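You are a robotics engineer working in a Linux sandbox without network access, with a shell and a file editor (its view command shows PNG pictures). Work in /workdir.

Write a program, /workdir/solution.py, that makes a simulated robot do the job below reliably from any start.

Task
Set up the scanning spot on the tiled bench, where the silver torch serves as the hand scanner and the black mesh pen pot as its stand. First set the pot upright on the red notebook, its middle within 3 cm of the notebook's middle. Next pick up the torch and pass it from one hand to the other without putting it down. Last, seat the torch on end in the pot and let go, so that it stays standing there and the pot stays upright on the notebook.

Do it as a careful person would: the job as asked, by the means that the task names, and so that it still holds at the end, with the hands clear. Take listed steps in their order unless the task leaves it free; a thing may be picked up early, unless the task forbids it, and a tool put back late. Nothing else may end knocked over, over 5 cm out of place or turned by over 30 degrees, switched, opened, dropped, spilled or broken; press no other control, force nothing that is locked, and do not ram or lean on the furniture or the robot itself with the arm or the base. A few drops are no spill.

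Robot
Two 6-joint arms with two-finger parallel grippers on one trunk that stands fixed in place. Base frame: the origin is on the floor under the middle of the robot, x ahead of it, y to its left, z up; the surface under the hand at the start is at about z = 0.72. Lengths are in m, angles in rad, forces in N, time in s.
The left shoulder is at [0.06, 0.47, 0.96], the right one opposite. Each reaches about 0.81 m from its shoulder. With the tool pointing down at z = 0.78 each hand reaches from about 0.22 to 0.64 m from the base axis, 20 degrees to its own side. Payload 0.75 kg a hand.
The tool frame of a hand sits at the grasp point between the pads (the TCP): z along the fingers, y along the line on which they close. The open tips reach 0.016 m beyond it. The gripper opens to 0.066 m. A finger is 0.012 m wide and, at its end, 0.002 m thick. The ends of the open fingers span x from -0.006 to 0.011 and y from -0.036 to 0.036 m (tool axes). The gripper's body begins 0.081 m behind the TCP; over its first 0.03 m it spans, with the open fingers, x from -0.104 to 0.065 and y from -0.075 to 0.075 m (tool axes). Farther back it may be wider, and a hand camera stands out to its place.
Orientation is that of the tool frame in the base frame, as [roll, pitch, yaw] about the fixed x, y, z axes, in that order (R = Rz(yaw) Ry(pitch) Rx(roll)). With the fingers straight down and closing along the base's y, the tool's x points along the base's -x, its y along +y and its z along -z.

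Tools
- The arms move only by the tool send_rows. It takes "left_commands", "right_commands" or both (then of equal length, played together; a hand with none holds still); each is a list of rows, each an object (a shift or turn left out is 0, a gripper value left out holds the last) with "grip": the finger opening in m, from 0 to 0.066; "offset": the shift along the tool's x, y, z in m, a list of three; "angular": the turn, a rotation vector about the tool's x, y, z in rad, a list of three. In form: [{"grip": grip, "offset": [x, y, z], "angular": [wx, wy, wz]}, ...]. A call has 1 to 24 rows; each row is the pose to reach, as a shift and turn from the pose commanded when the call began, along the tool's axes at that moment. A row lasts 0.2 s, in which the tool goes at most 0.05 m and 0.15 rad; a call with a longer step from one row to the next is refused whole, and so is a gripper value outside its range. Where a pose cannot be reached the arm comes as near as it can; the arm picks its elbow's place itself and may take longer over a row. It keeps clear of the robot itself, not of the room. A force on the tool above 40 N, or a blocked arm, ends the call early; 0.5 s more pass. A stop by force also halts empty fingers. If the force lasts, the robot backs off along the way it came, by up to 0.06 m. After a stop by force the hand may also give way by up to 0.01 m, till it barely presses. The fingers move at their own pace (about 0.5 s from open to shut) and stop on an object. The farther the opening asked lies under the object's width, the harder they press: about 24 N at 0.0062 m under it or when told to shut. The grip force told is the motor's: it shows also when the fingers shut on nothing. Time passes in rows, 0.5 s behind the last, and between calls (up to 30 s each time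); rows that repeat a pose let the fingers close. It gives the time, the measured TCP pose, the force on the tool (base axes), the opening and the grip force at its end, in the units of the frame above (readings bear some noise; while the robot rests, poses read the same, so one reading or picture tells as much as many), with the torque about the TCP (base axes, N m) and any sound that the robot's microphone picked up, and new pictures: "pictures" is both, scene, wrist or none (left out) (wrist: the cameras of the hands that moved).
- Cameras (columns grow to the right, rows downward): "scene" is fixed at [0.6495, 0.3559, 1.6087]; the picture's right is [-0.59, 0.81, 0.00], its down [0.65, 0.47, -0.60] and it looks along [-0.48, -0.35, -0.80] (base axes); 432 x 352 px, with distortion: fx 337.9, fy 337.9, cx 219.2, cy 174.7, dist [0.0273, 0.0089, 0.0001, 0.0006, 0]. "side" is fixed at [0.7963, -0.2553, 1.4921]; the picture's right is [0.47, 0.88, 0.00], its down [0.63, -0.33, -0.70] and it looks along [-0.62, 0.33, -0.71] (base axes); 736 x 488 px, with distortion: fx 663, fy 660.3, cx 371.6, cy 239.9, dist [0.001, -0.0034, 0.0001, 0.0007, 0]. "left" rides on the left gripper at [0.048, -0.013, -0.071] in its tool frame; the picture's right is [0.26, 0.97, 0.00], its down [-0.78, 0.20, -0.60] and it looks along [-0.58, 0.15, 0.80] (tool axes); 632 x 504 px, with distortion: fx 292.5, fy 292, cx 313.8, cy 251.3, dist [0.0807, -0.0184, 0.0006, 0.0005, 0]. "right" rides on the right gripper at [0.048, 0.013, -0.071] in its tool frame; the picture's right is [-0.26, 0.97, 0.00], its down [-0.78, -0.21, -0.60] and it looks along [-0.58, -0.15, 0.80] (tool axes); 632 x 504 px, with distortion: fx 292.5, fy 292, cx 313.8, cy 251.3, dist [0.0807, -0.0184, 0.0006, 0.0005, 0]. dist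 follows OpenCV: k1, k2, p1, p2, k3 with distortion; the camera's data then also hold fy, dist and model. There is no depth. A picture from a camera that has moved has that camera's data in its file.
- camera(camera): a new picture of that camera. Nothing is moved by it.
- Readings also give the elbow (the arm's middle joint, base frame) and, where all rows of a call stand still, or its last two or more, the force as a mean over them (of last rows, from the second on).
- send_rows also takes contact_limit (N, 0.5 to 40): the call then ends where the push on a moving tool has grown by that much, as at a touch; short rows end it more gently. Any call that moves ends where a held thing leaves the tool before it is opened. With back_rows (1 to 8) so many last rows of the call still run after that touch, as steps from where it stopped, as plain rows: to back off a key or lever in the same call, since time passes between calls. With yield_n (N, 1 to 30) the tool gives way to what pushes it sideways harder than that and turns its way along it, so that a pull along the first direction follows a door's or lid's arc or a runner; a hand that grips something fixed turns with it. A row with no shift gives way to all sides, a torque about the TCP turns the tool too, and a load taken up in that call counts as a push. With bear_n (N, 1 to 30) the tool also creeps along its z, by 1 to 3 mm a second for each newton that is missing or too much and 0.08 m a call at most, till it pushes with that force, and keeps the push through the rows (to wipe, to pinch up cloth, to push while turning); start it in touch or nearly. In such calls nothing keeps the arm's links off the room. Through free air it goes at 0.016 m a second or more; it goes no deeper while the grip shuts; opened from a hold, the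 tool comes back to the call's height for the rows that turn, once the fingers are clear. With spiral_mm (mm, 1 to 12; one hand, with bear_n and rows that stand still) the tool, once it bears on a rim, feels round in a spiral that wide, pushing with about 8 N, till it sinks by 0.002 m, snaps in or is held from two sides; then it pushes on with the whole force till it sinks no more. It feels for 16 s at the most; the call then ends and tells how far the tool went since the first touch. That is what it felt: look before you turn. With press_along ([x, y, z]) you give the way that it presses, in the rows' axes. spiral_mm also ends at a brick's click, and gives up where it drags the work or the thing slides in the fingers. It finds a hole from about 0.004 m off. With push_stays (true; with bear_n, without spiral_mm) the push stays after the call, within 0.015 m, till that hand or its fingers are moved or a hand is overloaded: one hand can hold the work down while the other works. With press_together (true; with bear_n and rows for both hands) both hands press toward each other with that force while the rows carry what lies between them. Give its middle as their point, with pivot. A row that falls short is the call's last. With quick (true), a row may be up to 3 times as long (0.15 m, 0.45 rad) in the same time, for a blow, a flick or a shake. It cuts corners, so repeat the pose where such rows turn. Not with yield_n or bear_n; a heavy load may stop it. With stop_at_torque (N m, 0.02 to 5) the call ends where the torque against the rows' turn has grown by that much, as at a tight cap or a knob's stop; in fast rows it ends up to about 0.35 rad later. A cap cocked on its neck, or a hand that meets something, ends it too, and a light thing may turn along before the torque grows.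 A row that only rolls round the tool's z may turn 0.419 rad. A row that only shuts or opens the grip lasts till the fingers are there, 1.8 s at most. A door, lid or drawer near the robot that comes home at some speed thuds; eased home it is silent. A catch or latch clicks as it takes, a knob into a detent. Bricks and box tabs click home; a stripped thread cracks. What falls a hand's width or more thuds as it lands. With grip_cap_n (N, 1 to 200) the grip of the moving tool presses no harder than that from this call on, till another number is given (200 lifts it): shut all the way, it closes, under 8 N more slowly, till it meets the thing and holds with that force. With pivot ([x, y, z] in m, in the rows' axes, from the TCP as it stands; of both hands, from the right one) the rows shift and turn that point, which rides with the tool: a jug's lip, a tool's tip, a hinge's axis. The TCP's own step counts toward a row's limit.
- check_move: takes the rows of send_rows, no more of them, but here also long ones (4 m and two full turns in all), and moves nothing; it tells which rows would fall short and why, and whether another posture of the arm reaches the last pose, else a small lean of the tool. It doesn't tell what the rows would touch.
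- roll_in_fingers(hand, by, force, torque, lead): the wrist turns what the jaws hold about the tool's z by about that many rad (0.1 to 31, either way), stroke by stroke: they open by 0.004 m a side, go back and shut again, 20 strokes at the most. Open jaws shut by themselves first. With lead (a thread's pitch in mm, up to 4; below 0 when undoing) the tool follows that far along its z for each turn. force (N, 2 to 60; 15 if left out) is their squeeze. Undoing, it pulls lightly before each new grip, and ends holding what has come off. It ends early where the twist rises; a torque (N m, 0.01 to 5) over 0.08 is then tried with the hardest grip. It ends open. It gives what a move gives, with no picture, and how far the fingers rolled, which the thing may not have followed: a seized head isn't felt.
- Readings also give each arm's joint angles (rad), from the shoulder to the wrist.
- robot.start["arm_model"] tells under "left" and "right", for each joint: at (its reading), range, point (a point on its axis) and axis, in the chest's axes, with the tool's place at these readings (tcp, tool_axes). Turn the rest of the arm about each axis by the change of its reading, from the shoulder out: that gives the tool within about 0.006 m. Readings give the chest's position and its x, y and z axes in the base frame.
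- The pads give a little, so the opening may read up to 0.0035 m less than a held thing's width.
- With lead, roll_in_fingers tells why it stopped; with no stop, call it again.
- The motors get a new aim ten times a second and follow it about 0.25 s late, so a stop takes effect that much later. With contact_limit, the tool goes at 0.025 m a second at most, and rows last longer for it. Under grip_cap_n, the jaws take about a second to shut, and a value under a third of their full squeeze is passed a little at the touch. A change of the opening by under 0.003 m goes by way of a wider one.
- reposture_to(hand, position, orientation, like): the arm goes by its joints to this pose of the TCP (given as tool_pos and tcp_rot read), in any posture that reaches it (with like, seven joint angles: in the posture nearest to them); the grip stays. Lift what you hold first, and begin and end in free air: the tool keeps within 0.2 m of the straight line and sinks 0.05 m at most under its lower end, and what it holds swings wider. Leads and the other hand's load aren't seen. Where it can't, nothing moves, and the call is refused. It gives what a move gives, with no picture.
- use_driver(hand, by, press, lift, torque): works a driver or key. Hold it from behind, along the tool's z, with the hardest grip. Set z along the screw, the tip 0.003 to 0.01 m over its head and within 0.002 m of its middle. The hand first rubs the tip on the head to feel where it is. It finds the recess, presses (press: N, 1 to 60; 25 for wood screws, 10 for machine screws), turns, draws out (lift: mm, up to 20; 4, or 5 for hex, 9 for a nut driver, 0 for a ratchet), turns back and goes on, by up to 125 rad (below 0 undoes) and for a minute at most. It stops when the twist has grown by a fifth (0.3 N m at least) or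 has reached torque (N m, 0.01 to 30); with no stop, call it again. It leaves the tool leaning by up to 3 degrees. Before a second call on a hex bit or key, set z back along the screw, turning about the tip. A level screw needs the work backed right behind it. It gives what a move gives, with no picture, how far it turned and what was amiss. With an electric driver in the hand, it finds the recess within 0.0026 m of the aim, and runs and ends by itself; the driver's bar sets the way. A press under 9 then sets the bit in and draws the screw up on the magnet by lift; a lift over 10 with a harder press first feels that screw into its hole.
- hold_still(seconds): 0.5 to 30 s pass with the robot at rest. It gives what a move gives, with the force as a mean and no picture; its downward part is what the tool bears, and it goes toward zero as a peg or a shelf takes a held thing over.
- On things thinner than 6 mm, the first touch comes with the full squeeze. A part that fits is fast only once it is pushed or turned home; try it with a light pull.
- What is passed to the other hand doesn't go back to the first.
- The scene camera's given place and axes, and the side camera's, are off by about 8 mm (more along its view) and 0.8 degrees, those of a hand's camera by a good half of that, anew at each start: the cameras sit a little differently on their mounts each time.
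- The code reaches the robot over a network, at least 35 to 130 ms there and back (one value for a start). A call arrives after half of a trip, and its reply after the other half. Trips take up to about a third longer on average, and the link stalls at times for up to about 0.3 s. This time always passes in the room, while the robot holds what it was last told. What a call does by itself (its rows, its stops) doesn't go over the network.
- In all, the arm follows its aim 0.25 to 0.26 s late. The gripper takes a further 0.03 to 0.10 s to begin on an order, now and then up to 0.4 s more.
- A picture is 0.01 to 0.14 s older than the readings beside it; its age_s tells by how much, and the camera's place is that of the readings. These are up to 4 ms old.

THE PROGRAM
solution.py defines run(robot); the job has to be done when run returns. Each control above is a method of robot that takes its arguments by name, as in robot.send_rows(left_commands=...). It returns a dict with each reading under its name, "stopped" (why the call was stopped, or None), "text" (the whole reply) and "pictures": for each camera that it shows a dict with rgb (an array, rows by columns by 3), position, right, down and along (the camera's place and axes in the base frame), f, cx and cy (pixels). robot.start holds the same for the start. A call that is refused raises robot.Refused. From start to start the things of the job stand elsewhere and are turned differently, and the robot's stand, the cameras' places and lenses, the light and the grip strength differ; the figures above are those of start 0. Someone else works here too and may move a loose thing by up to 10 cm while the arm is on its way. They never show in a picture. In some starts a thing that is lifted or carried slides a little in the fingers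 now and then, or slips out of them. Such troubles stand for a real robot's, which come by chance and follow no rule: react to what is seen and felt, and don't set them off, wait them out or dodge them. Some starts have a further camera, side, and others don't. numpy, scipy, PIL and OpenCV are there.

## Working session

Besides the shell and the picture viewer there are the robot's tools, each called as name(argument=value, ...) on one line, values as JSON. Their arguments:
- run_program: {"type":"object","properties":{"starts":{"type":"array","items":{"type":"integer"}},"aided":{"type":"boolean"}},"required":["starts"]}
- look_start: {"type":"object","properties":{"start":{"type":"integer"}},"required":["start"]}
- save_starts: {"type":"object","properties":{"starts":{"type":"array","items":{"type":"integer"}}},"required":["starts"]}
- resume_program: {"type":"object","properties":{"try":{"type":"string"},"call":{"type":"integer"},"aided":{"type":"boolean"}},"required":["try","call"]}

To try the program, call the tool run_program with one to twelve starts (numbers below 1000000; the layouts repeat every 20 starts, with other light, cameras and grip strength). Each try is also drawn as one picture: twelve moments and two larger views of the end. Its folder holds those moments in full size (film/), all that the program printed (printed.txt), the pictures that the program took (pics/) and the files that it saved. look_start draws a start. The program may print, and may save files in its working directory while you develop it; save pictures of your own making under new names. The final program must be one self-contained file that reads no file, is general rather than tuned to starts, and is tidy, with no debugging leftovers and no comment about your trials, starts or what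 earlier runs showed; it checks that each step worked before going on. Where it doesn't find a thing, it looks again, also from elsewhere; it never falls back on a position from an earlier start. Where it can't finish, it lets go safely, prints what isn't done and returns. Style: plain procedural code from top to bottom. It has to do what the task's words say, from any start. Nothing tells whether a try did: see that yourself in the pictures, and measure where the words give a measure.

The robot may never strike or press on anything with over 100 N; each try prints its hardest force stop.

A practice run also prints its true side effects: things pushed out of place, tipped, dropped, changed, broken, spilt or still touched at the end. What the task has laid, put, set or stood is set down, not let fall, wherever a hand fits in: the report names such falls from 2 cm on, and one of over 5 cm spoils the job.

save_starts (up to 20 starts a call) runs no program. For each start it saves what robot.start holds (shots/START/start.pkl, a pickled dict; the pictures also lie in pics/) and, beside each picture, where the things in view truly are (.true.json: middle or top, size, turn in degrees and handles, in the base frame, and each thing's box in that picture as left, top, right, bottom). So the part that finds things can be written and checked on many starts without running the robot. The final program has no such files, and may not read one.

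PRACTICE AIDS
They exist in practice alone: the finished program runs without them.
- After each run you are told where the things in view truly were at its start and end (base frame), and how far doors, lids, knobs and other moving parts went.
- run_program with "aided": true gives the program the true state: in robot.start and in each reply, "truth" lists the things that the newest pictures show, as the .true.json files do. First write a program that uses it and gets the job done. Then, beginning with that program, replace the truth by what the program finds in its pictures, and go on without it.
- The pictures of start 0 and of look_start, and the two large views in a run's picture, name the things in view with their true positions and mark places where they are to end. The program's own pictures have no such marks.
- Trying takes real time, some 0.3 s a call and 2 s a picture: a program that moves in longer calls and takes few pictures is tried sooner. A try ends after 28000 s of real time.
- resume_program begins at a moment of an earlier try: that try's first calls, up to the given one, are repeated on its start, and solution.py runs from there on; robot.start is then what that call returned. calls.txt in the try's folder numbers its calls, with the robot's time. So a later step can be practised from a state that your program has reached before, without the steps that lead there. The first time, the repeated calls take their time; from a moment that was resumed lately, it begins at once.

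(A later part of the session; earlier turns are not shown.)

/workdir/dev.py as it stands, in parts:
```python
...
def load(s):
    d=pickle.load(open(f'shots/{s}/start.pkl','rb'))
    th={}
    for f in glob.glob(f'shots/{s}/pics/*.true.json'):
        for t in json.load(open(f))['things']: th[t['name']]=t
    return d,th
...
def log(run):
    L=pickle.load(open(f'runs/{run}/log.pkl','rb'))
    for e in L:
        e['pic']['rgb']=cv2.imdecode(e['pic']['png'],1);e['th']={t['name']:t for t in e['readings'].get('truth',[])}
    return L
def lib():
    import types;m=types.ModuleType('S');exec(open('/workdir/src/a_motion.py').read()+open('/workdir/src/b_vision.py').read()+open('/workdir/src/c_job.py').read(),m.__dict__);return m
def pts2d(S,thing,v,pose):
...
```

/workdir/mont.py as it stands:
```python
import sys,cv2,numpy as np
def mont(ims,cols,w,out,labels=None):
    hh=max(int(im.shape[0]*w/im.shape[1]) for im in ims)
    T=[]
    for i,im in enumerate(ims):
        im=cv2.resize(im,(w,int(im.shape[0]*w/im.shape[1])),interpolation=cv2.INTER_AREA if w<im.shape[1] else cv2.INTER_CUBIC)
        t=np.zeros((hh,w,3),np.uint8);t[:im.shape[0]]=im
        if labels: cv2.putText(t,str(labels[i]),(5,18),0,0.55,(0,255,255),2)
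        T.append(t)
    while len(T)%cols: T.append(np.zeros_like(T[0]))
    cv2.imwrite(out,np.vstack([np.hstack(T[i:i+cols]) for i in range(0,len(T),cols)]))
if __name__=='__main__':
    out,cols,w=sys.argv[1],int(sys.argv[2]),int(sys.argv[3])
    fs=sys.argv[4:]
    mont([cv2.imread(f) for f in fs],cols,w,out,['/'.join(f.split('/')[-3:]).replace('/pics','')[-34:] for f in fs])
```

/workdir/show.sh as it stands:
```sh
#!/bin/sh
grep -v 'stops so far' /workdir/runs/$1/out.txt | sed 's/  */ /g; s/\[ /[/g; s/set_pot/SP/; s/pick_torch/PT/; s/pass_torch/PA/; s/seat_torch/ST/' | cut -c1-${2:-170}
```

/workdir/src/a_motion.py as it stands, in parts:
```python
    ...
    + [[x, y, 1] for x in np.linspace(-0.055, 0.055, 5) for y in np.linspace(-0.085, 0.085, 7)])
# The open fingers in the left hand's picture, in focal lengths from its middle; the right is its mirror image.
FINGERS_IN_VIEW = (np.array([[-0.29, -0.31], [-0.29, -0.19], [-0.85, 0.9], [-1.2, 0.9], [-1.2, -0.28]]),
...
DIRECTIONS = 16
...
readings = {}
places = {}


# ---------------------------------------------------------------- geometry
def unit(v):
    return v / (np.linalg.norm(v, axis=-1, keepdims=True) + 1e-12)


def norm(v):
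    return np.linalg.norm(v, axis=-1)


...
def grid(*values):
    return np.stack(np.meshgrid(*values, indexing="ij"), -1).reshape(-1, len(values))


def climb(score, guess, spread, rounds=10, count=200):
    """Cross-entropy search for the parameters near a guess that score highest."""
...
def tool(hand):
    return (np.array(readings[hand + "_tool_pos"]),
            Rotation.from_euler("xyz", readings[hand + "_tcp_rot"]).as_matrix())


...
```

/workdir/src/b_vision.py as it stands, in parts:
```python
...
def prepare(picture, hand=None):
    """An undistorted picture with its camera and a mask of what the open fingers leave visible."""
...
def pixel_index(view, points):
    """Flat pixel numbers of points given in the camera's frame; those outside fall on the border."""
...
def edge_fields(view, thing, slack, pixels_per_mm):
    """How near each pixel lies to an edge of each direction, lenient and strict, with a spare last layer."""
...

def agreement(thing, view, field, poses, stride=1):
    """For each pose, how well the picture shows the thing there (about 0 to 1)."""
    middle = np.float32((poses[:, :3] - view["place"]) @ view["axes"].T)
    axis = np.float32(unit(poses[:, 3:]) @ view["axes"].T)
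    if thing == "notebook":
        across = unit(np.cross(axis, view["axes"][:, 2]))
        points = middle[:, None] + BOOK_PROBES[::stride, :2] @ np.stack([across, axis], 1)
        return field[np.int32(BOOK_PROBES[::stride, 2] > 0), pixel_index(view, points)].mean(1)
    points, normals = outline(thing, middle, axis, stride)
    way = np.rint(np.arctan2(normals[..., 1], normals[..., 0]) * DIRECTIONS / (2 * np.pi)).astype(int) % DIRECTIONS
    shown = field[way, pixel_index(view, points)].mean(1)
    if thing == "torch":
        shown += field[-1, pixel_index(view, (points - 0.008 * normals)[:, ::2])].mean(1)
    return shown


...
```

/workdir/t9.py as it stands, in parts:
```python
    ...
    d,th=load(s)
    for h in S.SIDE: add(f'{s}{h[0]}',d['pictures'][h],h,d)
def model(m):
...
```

View /workdir/v/a.png

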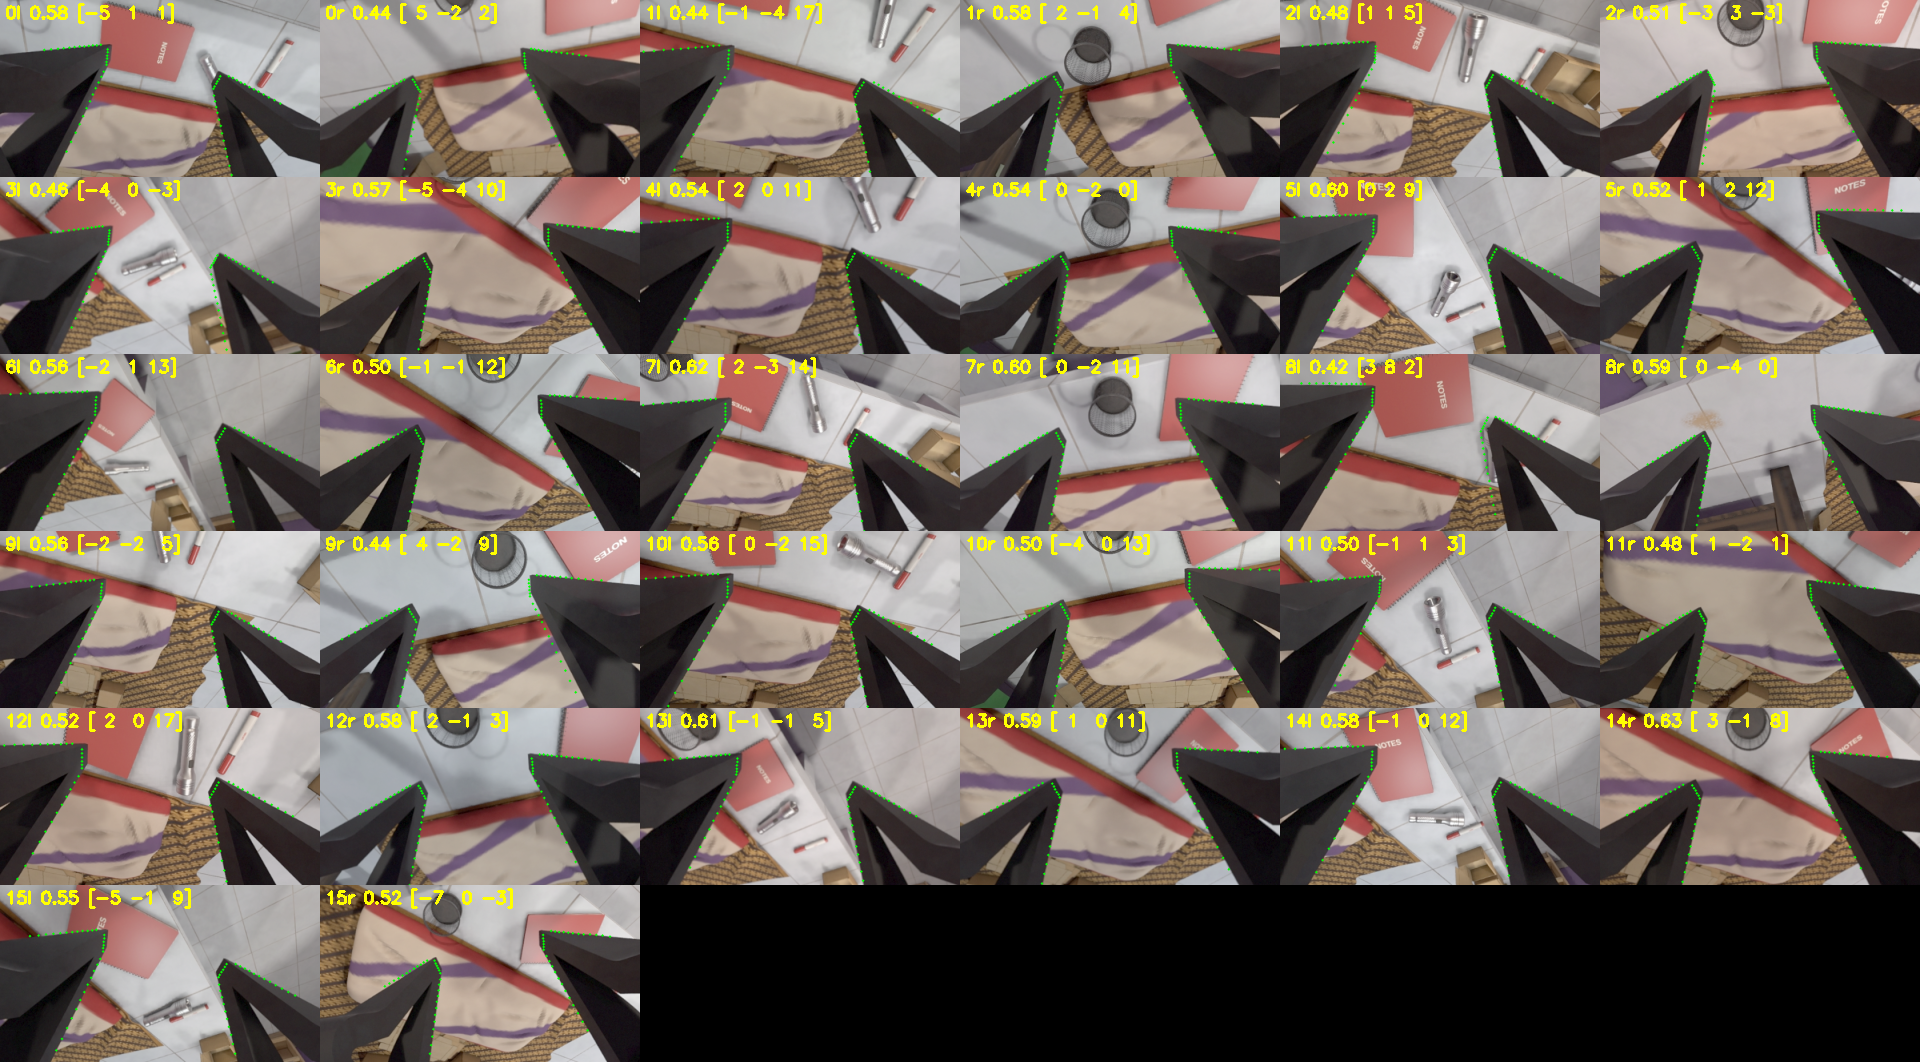

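```bash
cd /workdir && cat > t10.py <<'E'
from dev import *
from scipy.optimize import least_squares
from scipy.ndimage import map_coordinates
S=lib();D=[];Rot=S.Rotation
for s in range(20):
    d,th=load(s)
    for h in S.SIDE:
        S.readings.update(d);v=S.prepare(d['pictures'][h]);p,R=S.tool(h);v['place']=(v['place']-p)@R;v['axes']=v['axes']@R
        v['g']=cv2.GaussianBlur(v['rgb'].max(-1),(0,0),.7);D.append((f'{s}{h[0]}',v))
print(D[0][1]['place'],D[2][1]['place'],D[4][1]['place'])
def model(m):
    P1=np.array([-.006+m[4],.033+m[7],.016+m[8]]);P2=np.array([.006+m[5],.033+m[7],.016+m[6]])
    segs=[(P1+.045*np.array([-m[0],m[1],-1]),P1,12),(P1,P2,5),(P2,P2+.03*np.array([m[2],m[3],-1]),10)]
    pts=np.vstack([a+np.linspace(.15,.85,n)[:,None]*(b-a) for a,b,n in segs]);tan=np.vstack([np.tile(b-a,(n,1)) for a,b,n in segs])
    return np.vstack([pts,pts*[1,-1,1]]),np.vstack([tan,-tan*[1,-1,1]])
def pr(v,M,x):
    A=Rot.from_rotvec(x[3:]).as_matrix()@v['axes'];c=(M[0]-v['place']-x[:3]@v['axes'])@A.T
    return (c@v['matrix'].T)[:,:2]/c[:,2:],S.unit(np.cross(M[1]@A.T,c)[:,:2])
def edges(v,u,n,w):
    t=np.arange(-w,w+.01,.25);P=u[:,None]+t[:,None]*n[:,None];g=map_coordinates(v['g'],[P[...,1],P[...,0]],order=1,mode='nearest')
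    d=np.gradient(g,axis=1)*4;ins=np.maximum.accumulate(g,1);ins=np.c_[np.repeat(ins[:,:1],10,1),ins[:,:-10]];k=(d/(ins+15)).argmax(1)
    near=np.abs(np.arange(len(t))-k[:,None])<8;k=(d*near).argmax(1)
    return u+t[k][:,None]*n,d[np.arange(len(k)),k]>5
m=np.array([.3,0,.2,.5,0,0,0,0,0.]);X=np.zeros((len(D),6));PS=np.array([.003,.003,.006,.006,.006,.006])
for it,w in enumerate((30,20,12,8,5,4,3)):
    M=model(m);E=[edges(v,*pr(v,M,x),w) for(_,v),x in zip(D,X)]
    def res(z):
        M=model(z[:9]);o=[z[4:9]/.003]
        for(_,v),x,(e,ok) in zip(D,z[9:].reshape(-1,6),E):
            u,n=pr(v,M,x);r=((u-e)*n).sum(1)*ok;s=w/8;o+=[np.sign(r)*np.sqrt(np.log1p((r/s)**2)),x/PS]
        return np.concatenate(o)
    sp=np.zeros((5+60*len(D),9+6*len(D)));sp[:,:9]=1
    for i in range(len(D)): sp[5+60*i:65+60*i,9+6*i:15+6*i]=1
    z=least_squares(res,np.r_[m,X.ravel()],jac_sparsity=sp,x_scale=np.r_[[.05]*4,[.001]*5,np.tile(PS,len(D))/3],max_nfev=60).x;m=z[:9];X=z[9:].reshape(-1,6)
    R=[np.median(np.abs(((pr(v,model(m),x)[0]-e)*pr(v,model(m),x)[1]).sum(1))) for(_,v),x,(e,ok) in zip(D,X,E)]
    print(it,m.round(4),(X.mean(0)*1000).round(1),(X.std(0)*1000).round(1),np.round([np.median(R),max(R)],2),flush=True)
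pickle.dump((m,X),open('/tmp/fing.pkl','wb'))
ims=[];lab=[]
for(n,v),x,r in list(zip(D,X,R))[8:24]:
    im=(255*(v['rgb'][...,::-1]/255)**.6).astype(np.uint8)
    for p in pr(v,model(m),x)[0]: cv2.circle(im,tuple(int(k*8) for k in p),12,(0,255,0),-1,cv2.LINE_AA,3)
    ims.append(im[100:380,60:580]);lab.append(f'{n} {r:.2f} {(x*1000).round().astype(int)}')
mont(ims,4,480,'v/a.png',lab)
E
python t10.py
```

```text
[ 0.04782708 -0.01263271 -0.06985202] [ 0.04846033 -0.01276644 -0.07047088] [ 0.04786766 -0.0130357  -0.06990864]
0 [ 0.3738  0.1033  0.1987  0.4405  0.0053  0.0024  0.0028 -0.001  -0.0054] [-0.4  0.2  0.8  0.   0.1 -0.3] [2.7 2.  5.2 0.8 1.1 2.2] [0.31 1.39]
1 [ 0.3488  0.0928  0.1724  0.5264  0.0055  0.0037 -0.0011 -0.0009 -0.0017] [-0.4  0.2  0.9 -0.1 -0.  -0. ] [2.7 2.  5.4 0.9 1.3 3.6] [0.22 0.37]
2 [ 0.3421  0.0895  0.1829  0.4897  0.0056  0.0038 -0.0014 -0.0009 -0.0014] [-0.4  0.2  0.9 -0.3 -0.1 -0.1] [2.7 2.  5.5 1.6 1.7 5. ] [0.18 0.33]
3 [ 0.3373  0.0869  0.189   0.4705  0.0057  0.0038 -0.0014 -0.0009 -0.0014] [-0.4  0.2  0.9 -0.3 -0.2 -0.1] [2.7 2.  5.5 2.1 2.6 5.5] [0.18 0.27]
4 [ 0.3322  0.0849  0.195   0.4501  0.0057  0.0039 -0.0015 -0.0009 -0.0015] [-0.4  0.2  0.9 -0.4 -0.3 -0.2] [2.8 2.  5.5 2.9 3.7 5.9] [0.17 0.24]
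5 [ 0.3305  0.0838  0.1986  0.4391  0.0058  0.0039 -0.0015 -0.001  -0.0015] [-0.4  0.2  0.9 -0.5 -0.2 -0.2] [2.7 2.  5.5 3.4 4.  6.3] [0.16 0.23]
6 [ 0.3292  0.0831  0.2015  0.4322  0.0058  0.004  -0.0017 -0.001  -0.0017] [-0.4  0.2  0.9 -0.5  0.  -0.2] [2.7 2.  5.5 3.8 4.4 6.4] [0.16 0.22]
```

View /workdir/v/a.png

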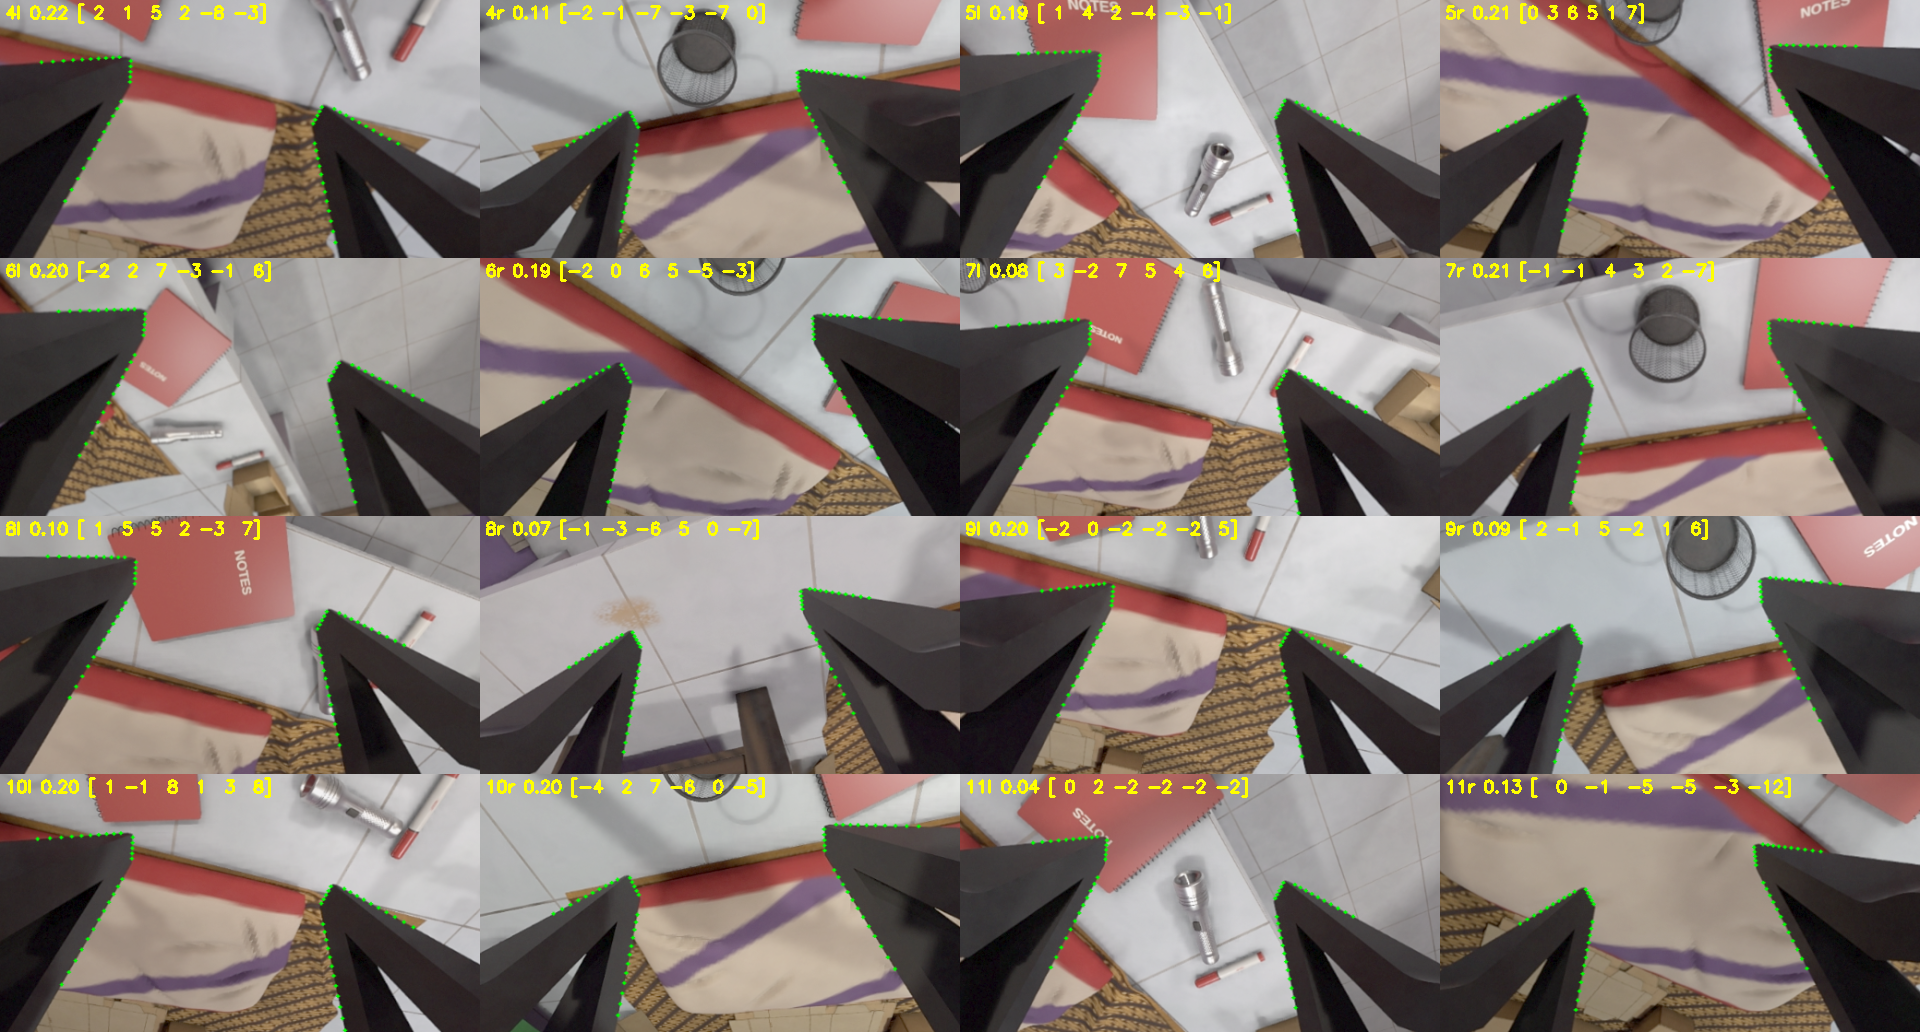

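```bash
cd /workdir && python - <<'E'
s=open('src/a_motion.py').read()
s=s.replace('''# The open fingers in the left''','''# Corners of an open finger's outline round its tip, in the tool frame.
FINGER_CORNERS = np.array([[-0.0150, 0.0357, -0.0307], [-0.0002, 0.032, 0.0143], [0.0100, 0.032, 0.0143], [0.0160, 0.045, -0.0157]])
# The open fingers in the left''')
s=s.replace("places = {}\n","places = {}\nlens_shift = {}\n")
open('src/a_motion.py','w').write(s)
s=open('src/b_vision.py').read()
s=s.replace('''    way = np.rint(np.arctan2(normals[..., 1], normals[..., 0]) * DIRECTIONS / (2 * np.pi)).astype(int) % DIRECTIONS
    shown = field[way, pixel_index(view, points)].mean(1)
''','''    shown = edge_match(view, field, points, normals)
''')
s=s.replace('''def agreement(''','''def edge_match(view, field, points, normals):
    way = np.rint(np.arctan2(normals[..., 1], normals[..., 0]) * DIRECTIONS / (2 * np.pi)).astype(int) % DIRECTIONS
    return field[way, pixel_index(view, points)].mean(1)


def agreement(''')
s+='''

def fit_lens(picture, hand):
    """How far a hand's camera sits off its given place, in its own axes, judged by the open fingers."""
    view, (pos, rot) = prepare(picture), tool(hand)
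    sides = np.diff(FINGER_CORNERS, axis=0)
    points = np.vstack([FINGER_CORNERS[:-1] + share * sides for share in np.linspace(0.15, 0.85, 8)])
    points = (pos + np.vstack([points, points * [1, -1, 1]]) @ rot.T - view["place"]) @ view["axes"].T
    sides = np.vstack([sides] * 8 + [sides * [-1, 1, -1]] * 8) @ rot.T @ view["axes"].T
    field = edge_fields(view, "fingers", 10, 1).mean(0)

    def score(shifts):
        shifted = points - shifts[:, None]
        return edge_match(view, field, shifted, np.cross(sides, shifted)) - 200 * norm(shifts) ** 2

    shifts = grid(*[np.arange(-0.015, 0.0151, 0.001)] * 3)
    return climb(score, shifts[score(shifts).argmax()], [0.001] * 3)[0]
'''
open('src/b_vision.py','w').write(s)
E
cat > t11.py <<'E'
from dev import *
S=lib();m,X=pickle.load(open('/tmp/fing.pkl','rb'));Y=[]
for s in range(20):
    d,th=load(s);S.readings.update(d)
    for h in S.SIDE: Y.append(S.fit_lens(d['pictures'][h],h))
E=(np.array(Y)-X[:,:3])*1000;print(E.mean(0),E.std(0),np.abs(E).max(0))
for r in('007_start27','007_start25','007_start20','007_start21'):
    L=log(r)
    for h in S.SIDE:
        o=[]
        for e in [e for e in L if e['cam']==h][:3]: S.readings.update(e['readings']);o.append((S.fit_lens(e['pic'],h)*1000).round(1))
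        print(r,h,*o)
E
python t11.py; for r in 007_start25 007_start20 007_start21; do echo $r; ./show.sh $r | grep -E 'line_up (pot|torch)|grip|pot_offset \[|look_at (pot|notebook)|touch_down| SP rows|PA torch' | grep -v find| cut -c1-125; done
```

```text
[-0.03435338 -0.21393571  0.466051  ] [0.45130868 0.39098408 0.29792655] [1.22337364 1.20092331 1.23436498]
007_start27 left [  0.8   3.4 -13.3] [  1.8   3.4 -13.1] [ 3.4  1.8 -5.3]
007_start27 right [-5.9  5.5  0.9] [-5.   5.6  1.1] [-5.1  5.5  1.1]
007_start25 left [ 0.6  1.3 -4.8] [ 0.4  1.7 -4.6] [ 0.6  2.  -4.7]
007_start25 right [-1.8  5.2  1.7] [-1.9  4.7  1.6] [-1.9  4.9  1.8]
007_start20 left [-1.2 -0.1  1.2] [-0.9  0.5  0.8] [-1.1  0.4  1.4]
007_start20 right [ 0.6  2.9 -3.3] [ 0.1  2.8 -4.6] [ 0.2  2.7 -4.8]
007_start21 left [ 3.  -0.3 14.2] [ 3.   0.2 14.2] [ 3.3  0.3 14. ]
007_start21 right [ 1.8  1.9 -1. ] [ 2.4  1.8 -1.3] [ 2.3  1.5 -0.9]
007_start25
 FIT #6 right SP>line_up pot 0.47 [321 -200 767] [0.01 -0.06 1. ] err [-12 3 -2]
 FIT #7 right SP>line_up pot 0.42 [324 -203 768] [0. -0.05 1. ] err [-9 0 -1]
 20.4 SP>grip rows r [287 -195 799] g2.3 F[-1 0 5] p[326 -209 771]t3 t[629 206 742]t0 
 FIT #8 left SP>pot_offset>look_at notebook 0.79 [427 2 743] [-0.98 -0.2 0.01] err [-1 -6 17]
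 FIT #8 left SP>pot_offset>look_at pot 0.38 [444 -34 806] [-0.03 0.07 1. ] err [14 -23 -1]
 PLAN pot_offset [0.013 -0.033 0. ]
 FIT #9 left SP>pot_offset>look_at notebook 0.76 [428 4 745] [0.98 0.18 -0.02] err [0 -4 19]
 FIT #9 left SP>pot_offset>look_at pot 0.37 [433 0 818] [-0.06 0.05 1. ] err [13 -21 1]
 PLAN pot_offset [0.002 0.001 0. ]
 41.2 SP rows r [374 30 824] g2.3 F[-9 -14 -3] p[416 21 794]t4 t[629 206 742]t0 
 43.3 SP>touch_down rows r [378 36 817] g2.3 F[3 8 4] p[420 27 787]t4 t[629 206 742]t0 
 45.5 SP>touch_down rows r [379 36 814] g2.3 F[0 0 6] p[420 27 785]t4 t[629 206 742]t0 
 47.0 SP rows r [378 35 812] g40.2 F[-4 -5 3] p[423 28 782]t0 t[629 206 742]t0 
 48.8 SP rows r [376 31 874] g40.2 F[-3 -6 -10] p[423 28 782]t0 t[629 206 742]t0 
 50.1 SP rows r [377 32 877] g65.9 F[-2 -4 -7] p[423 28 782]t0 t[629 206 742]t0 
 FIT #10 left SP>pot_offset>look_at notebook 0.78 [428 2 745] [-0.99 -0.16 0.04] err [0 -6 19]
 FIT #10 left SP>pot_offset>look_at pot 0.47 [424 15 786] [-0.02 0.07 1. ] err [1 -13 4]
 PLAN pot_offset [-0.007 0.016 0. ]
 FIT #14 left PT>line_up torch 0.61 [635 202 738] [-1. 0.05 0.05] err [6 -4 -4]
 FIT #15 left PT>line_up torch 0.57 [635 204 738] [-1. 0.06 0.05] err [6 -2 -4]
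 73.1 PT>touch_down rows l [622 204 744] g66.0 F[-7 3 9] p[423 28 782]t0 t[629 206 742]t0 
 74.5 PT>grip rows l [622 204 743] g27.3 F[-8 5 8] p[423 28 782]t0 t[629 204 742]t0 
 FIT #16 right PA torch 0.35 [374 -107 983] [-0.19 0.2 -0.96] err [3 -2 16]
 FIT #17 right PA torch 0.40 [372 -106 972] [-0.2 0.19 -0.96] err [1 -1 5]
 FIT #18 right PA torch 0.40 [373 -106 972] [-0.22 0.18 -0.96] err [2 -1 5]
 97.0 PA>grip rows r [386 -114 1022] g25.3 F[-7 -11 0] p[423 28 782]t0 t[371 -105 966]t86 
 122.2 ST>touch_down rows r [431 20 879] g24.8 F[-7 -8 8] p[423 28 782]t0 t[415 24 820]t91 
007_start20
 FIT #6 right SP>line_up pot 0.46 [288 -264 765] [-0.01 -0.04 1. ] err [-3 8 -4]
 FIT #13 right SP>line_up pot 0.43 [294 -292 768] [-0.03 -0.04 1. ] err [1 6 -1]
 FIT #14 right SP>line_up pot 0.38 [293 -294 767] [-0.03 -0.04 1. ] err [0 4 -2]
 40.9 SP>grip rows r [297 -334 798] g4.0 F[-6 -7 3] p[291 -302 769]t0 t[405 297 742]t0 
 FIT #15 left SP>pot_offset>look_at notebook 0.86 [373 98 741] [0.01 1. 0.04] err [11 11 15]
 FIT #15 left SP>pot_offset>look_at pot 0.42 [389 78 798] [-0.12 0.03 0.99] err [13 -3 -6]
 PLAN pot_offset [0.016 -0.015 0. ]
 FIT #16 left SP>pot_offset>look_at notebook 0.83 [372 99 742] [0.01 1. 0.04] err [10 12 16]
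 FIT #16 left SP>pot_offset>look_at pot 0.44 [369 103 815] [-0.1 -0.01 1. ] err [7 4 0]
 PLAN pot_offset [-0.001 0.008 0. ]
 64.4 SP rows r [383 68 835] g4.0 F[-2 -3 -2] p[364 92 805]t2 t[405 297 742]t0 
 66.6 SP>touch_down rows r [386 74 829] g3.9 F[3 5 3] p[366 99 800]t3 t[405 297 742]t0 
 68.8 SP>touch_down rows r [387 75 812] g4.0 F[0 1 7] p[367 100 784]t3 t[405 297 742]t0 
 71.0 SP>touch_down rows r [387 75 812] g4.0 F[3 4 6] p[368 100 784]t3 t[405 297 742]t0 
 72.4 SP rows r [387 74 809] g39.7 F[2 5 5] p[369 102 782]t0 t[405 297 742]t0 
 74.2 SP rows r [383 68 868] g39.7 F[-1 -3 -8] p[368 100 782]t0 t[405 297 742]t0 
 75.7 SP rows r [384 69 874] g65.9 F[-4 -8 -7] p[368 100 782]t0 t[405 297 742]t0 
 FIT #17 left SP>pot_offset>look_at notebook 0.85 [372 99 744] [0.01 1. 0.05] err [10 12 18]
 FIT #17 left SP>pot_offset>look_at pot 0.50 [375 107 786] [-0.08 0.01 1. ] err [7 7 4]
 PLAN pot_offset [0.004 0.012 0. ]
 FIT #21 left PT>line_up torch 0.39 [412 297 733] [0.71 0.7 0.05] err [7 0 -9]
 FIT #22 left PT>line_up torch 0.37 [410 295 735] [0.72 0.69 0.07] err [5 -2 -7]
 99.3 PT>touch_down rows l [418 302 736] g65.2 F[-3 2 13] p[368 100 782]t0 t[405 297 742]t0 
 101.6 PT>touch_down rows l [418 302 736] g65.0 F[-2 2 10] p[368 100 782]t0 t[405 297 742]t0 
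 103.0 PT>grip rows l [418 301 735] g26.0 F[0 0 9] p[368 100 782]t0 t[407 295 742]t0 
 FIT #23 right PA torch 0.44 [332 -31 952] [-0.15 -0.02 -0.99] err [1 7 6]
 FIT #24 right PA torch 0.43 [330 -32 948] [-0.12 0.02 -0.99] err [-1 6 3]
 FIT #25 right PA torch 0.43 [331 -33 949] [-0.13 0. -0.99] err [0 5 4]
 126.2 PA>grip rows r [340 -29 1000] g23.3 F[-5 -8 2] p[368 100 782]t0 t[331 -38 945]t91 
 152.8 ST>touch_down rows r [371 109 875] g23.3 F[-8 -13 7] p[368 100 782]t0 t[365 101 819]t92 
 155.1 ST>touch_down rows r [371 109 875] g23.3 F[-6 -9 9] p[368 100 782]t0 t[365 101 819]t93 
007_start21
 FIT #6 right SP>line_up pot 0.46 [390 -215 766] [0.02 0.03 1. ] err [-6 -12 -3]
 FIT #7 right SP>line_up pot 0.42 [392 -214 765] [0.02 0.02 1. ] err [-4 -11 -4]
 19.9 SP>grip rows r [403 -250 794] g3.7 F[5 3 6] p[390 -210 769]t1 t[296 343 742]t0 
 FIT #8 left SP>pot_offset>look_at notebook 0.81 [285 58 738] [0.08 -1. -0.02] err [-20 27 12]
 FIT #8 left SP>pot_offset>look_at pot 0.48 [268 81 822] [0.01 -0. 1. ] err [-17 22 2]
 PLAN pot_offset [-0.016 0.022 0. ]
 FIT #9 left SP>pot_offset>look_at notebook 0.84 [286 56 738] [-0.1 0.99 0.03] err [-19 25 12]
 FIT #9 left SP>pot_offset>look_at pot 0.51 [283 56 818] [0.02 -0. 1. ] err [-17 21 1]
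 PLAN pot_offset [-0.002 -0.002 0. ]
 41.0 SP rows r [336 6 829] g3.7 F[3 5 4] p[306 40 803]t1 t[296 343 742]t0 
 43.2 SP>touch_down rows r [336 6 809] g3.7 F[4 6 8] p[305 40 783]t1 t[296 343 742]t0 
 45.4 SP>touch_down rows r [336 6 809] g3.7 F[-2 -4 6] p[306 40 783]t1 t[296 343 742]t0 
 47.2 SP rows r [336 6 809] g40.1 F[1 0 0] p[306 41 782]t0 t[296 343 742]t0 
 48.9 SP rows r [333 0 870] g40.1 F[-2 -3 -8] p[306 41 782]t0 t[296 343 742]t0 
 50.7 SP rows r [333 0 870] g66.2 F[1 4 1] p[306 41 782]t0 t[296 343 742]t0 
 FIT #10 left SP>pot_offset>look_at notebook 0.86 [286 57 738] [-0.1 0.99 0.03] err [-19 26 12]
 FIT #10 left SP>pot_offset>look_at pot 0.53 [288 65 786] [0.01 0. 1. ] err [-18 24 4]
 PLAN pot_offset [0.001 0.009 0. ]
 FIT #14 left PT>line_up torch 0.41 [285 329 722] [-0.92 -0.39 0.07] err [-11 -14 -20]
 FIT #15 left PT>line_up torch 0.53 [294 340 752] [-0.92 -0.38 0.12] err [-2 -3 10]
 FIT #16 left PT>line_up torch 0.44 [293 340 747] [-0.92 -0.38 0.1 ] err [-3 -3 5]
 77.0 PT>touch_down rows l [283 337 747] g66.1 F[3 -2 7] p[306 41 782]t0 t[296 343 742]t0 
 79.2 PT>touch_down rows l [282 337 740] g66.1 F[0 0 7] p[306 41 782]t0 t[296 343 742]t0 
 81.3 PT>touch_down rows l [282 338 738] g66.1 F[0 1 8] p[306 41 782]t0 t[296 343 742]t0 
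 82.7 PT>grip rows l [280 340 738] g25.6 F[-2 6 11] p[306 41 782]t0 t[296 344 742]t0 
 FIT #17 right PA torch 0.33 [395 -139 931] [-0.07 0.01 -1. ] err [32 3 -8]
 FIT #18 right PA torch 0.38 [380 -153 930] [-0.01 0.08 -1. ] err [17 -11 -10]
 FIT #19 right PA torch 0.41 [379 -151 930] [0.03 0.13 -0.99] err [16 -9 -11]
 108.7 PA>grip rows r [379 -153 982] g25.2 F[-6 -6 3] p[306 41 782]t0 t[366 -142 943]t81 
 134.4 ST>touch_down rows r [315 45 860] g25.1 F[-4 -5 5] p[306 41 782]t0 t[303 45 819]t94 
 136.6 ST>touch_down rows r [315 46 860] g25.1 F[-5 -9 6] p[306 41 782]t0 t[304 46 819]t94 
```

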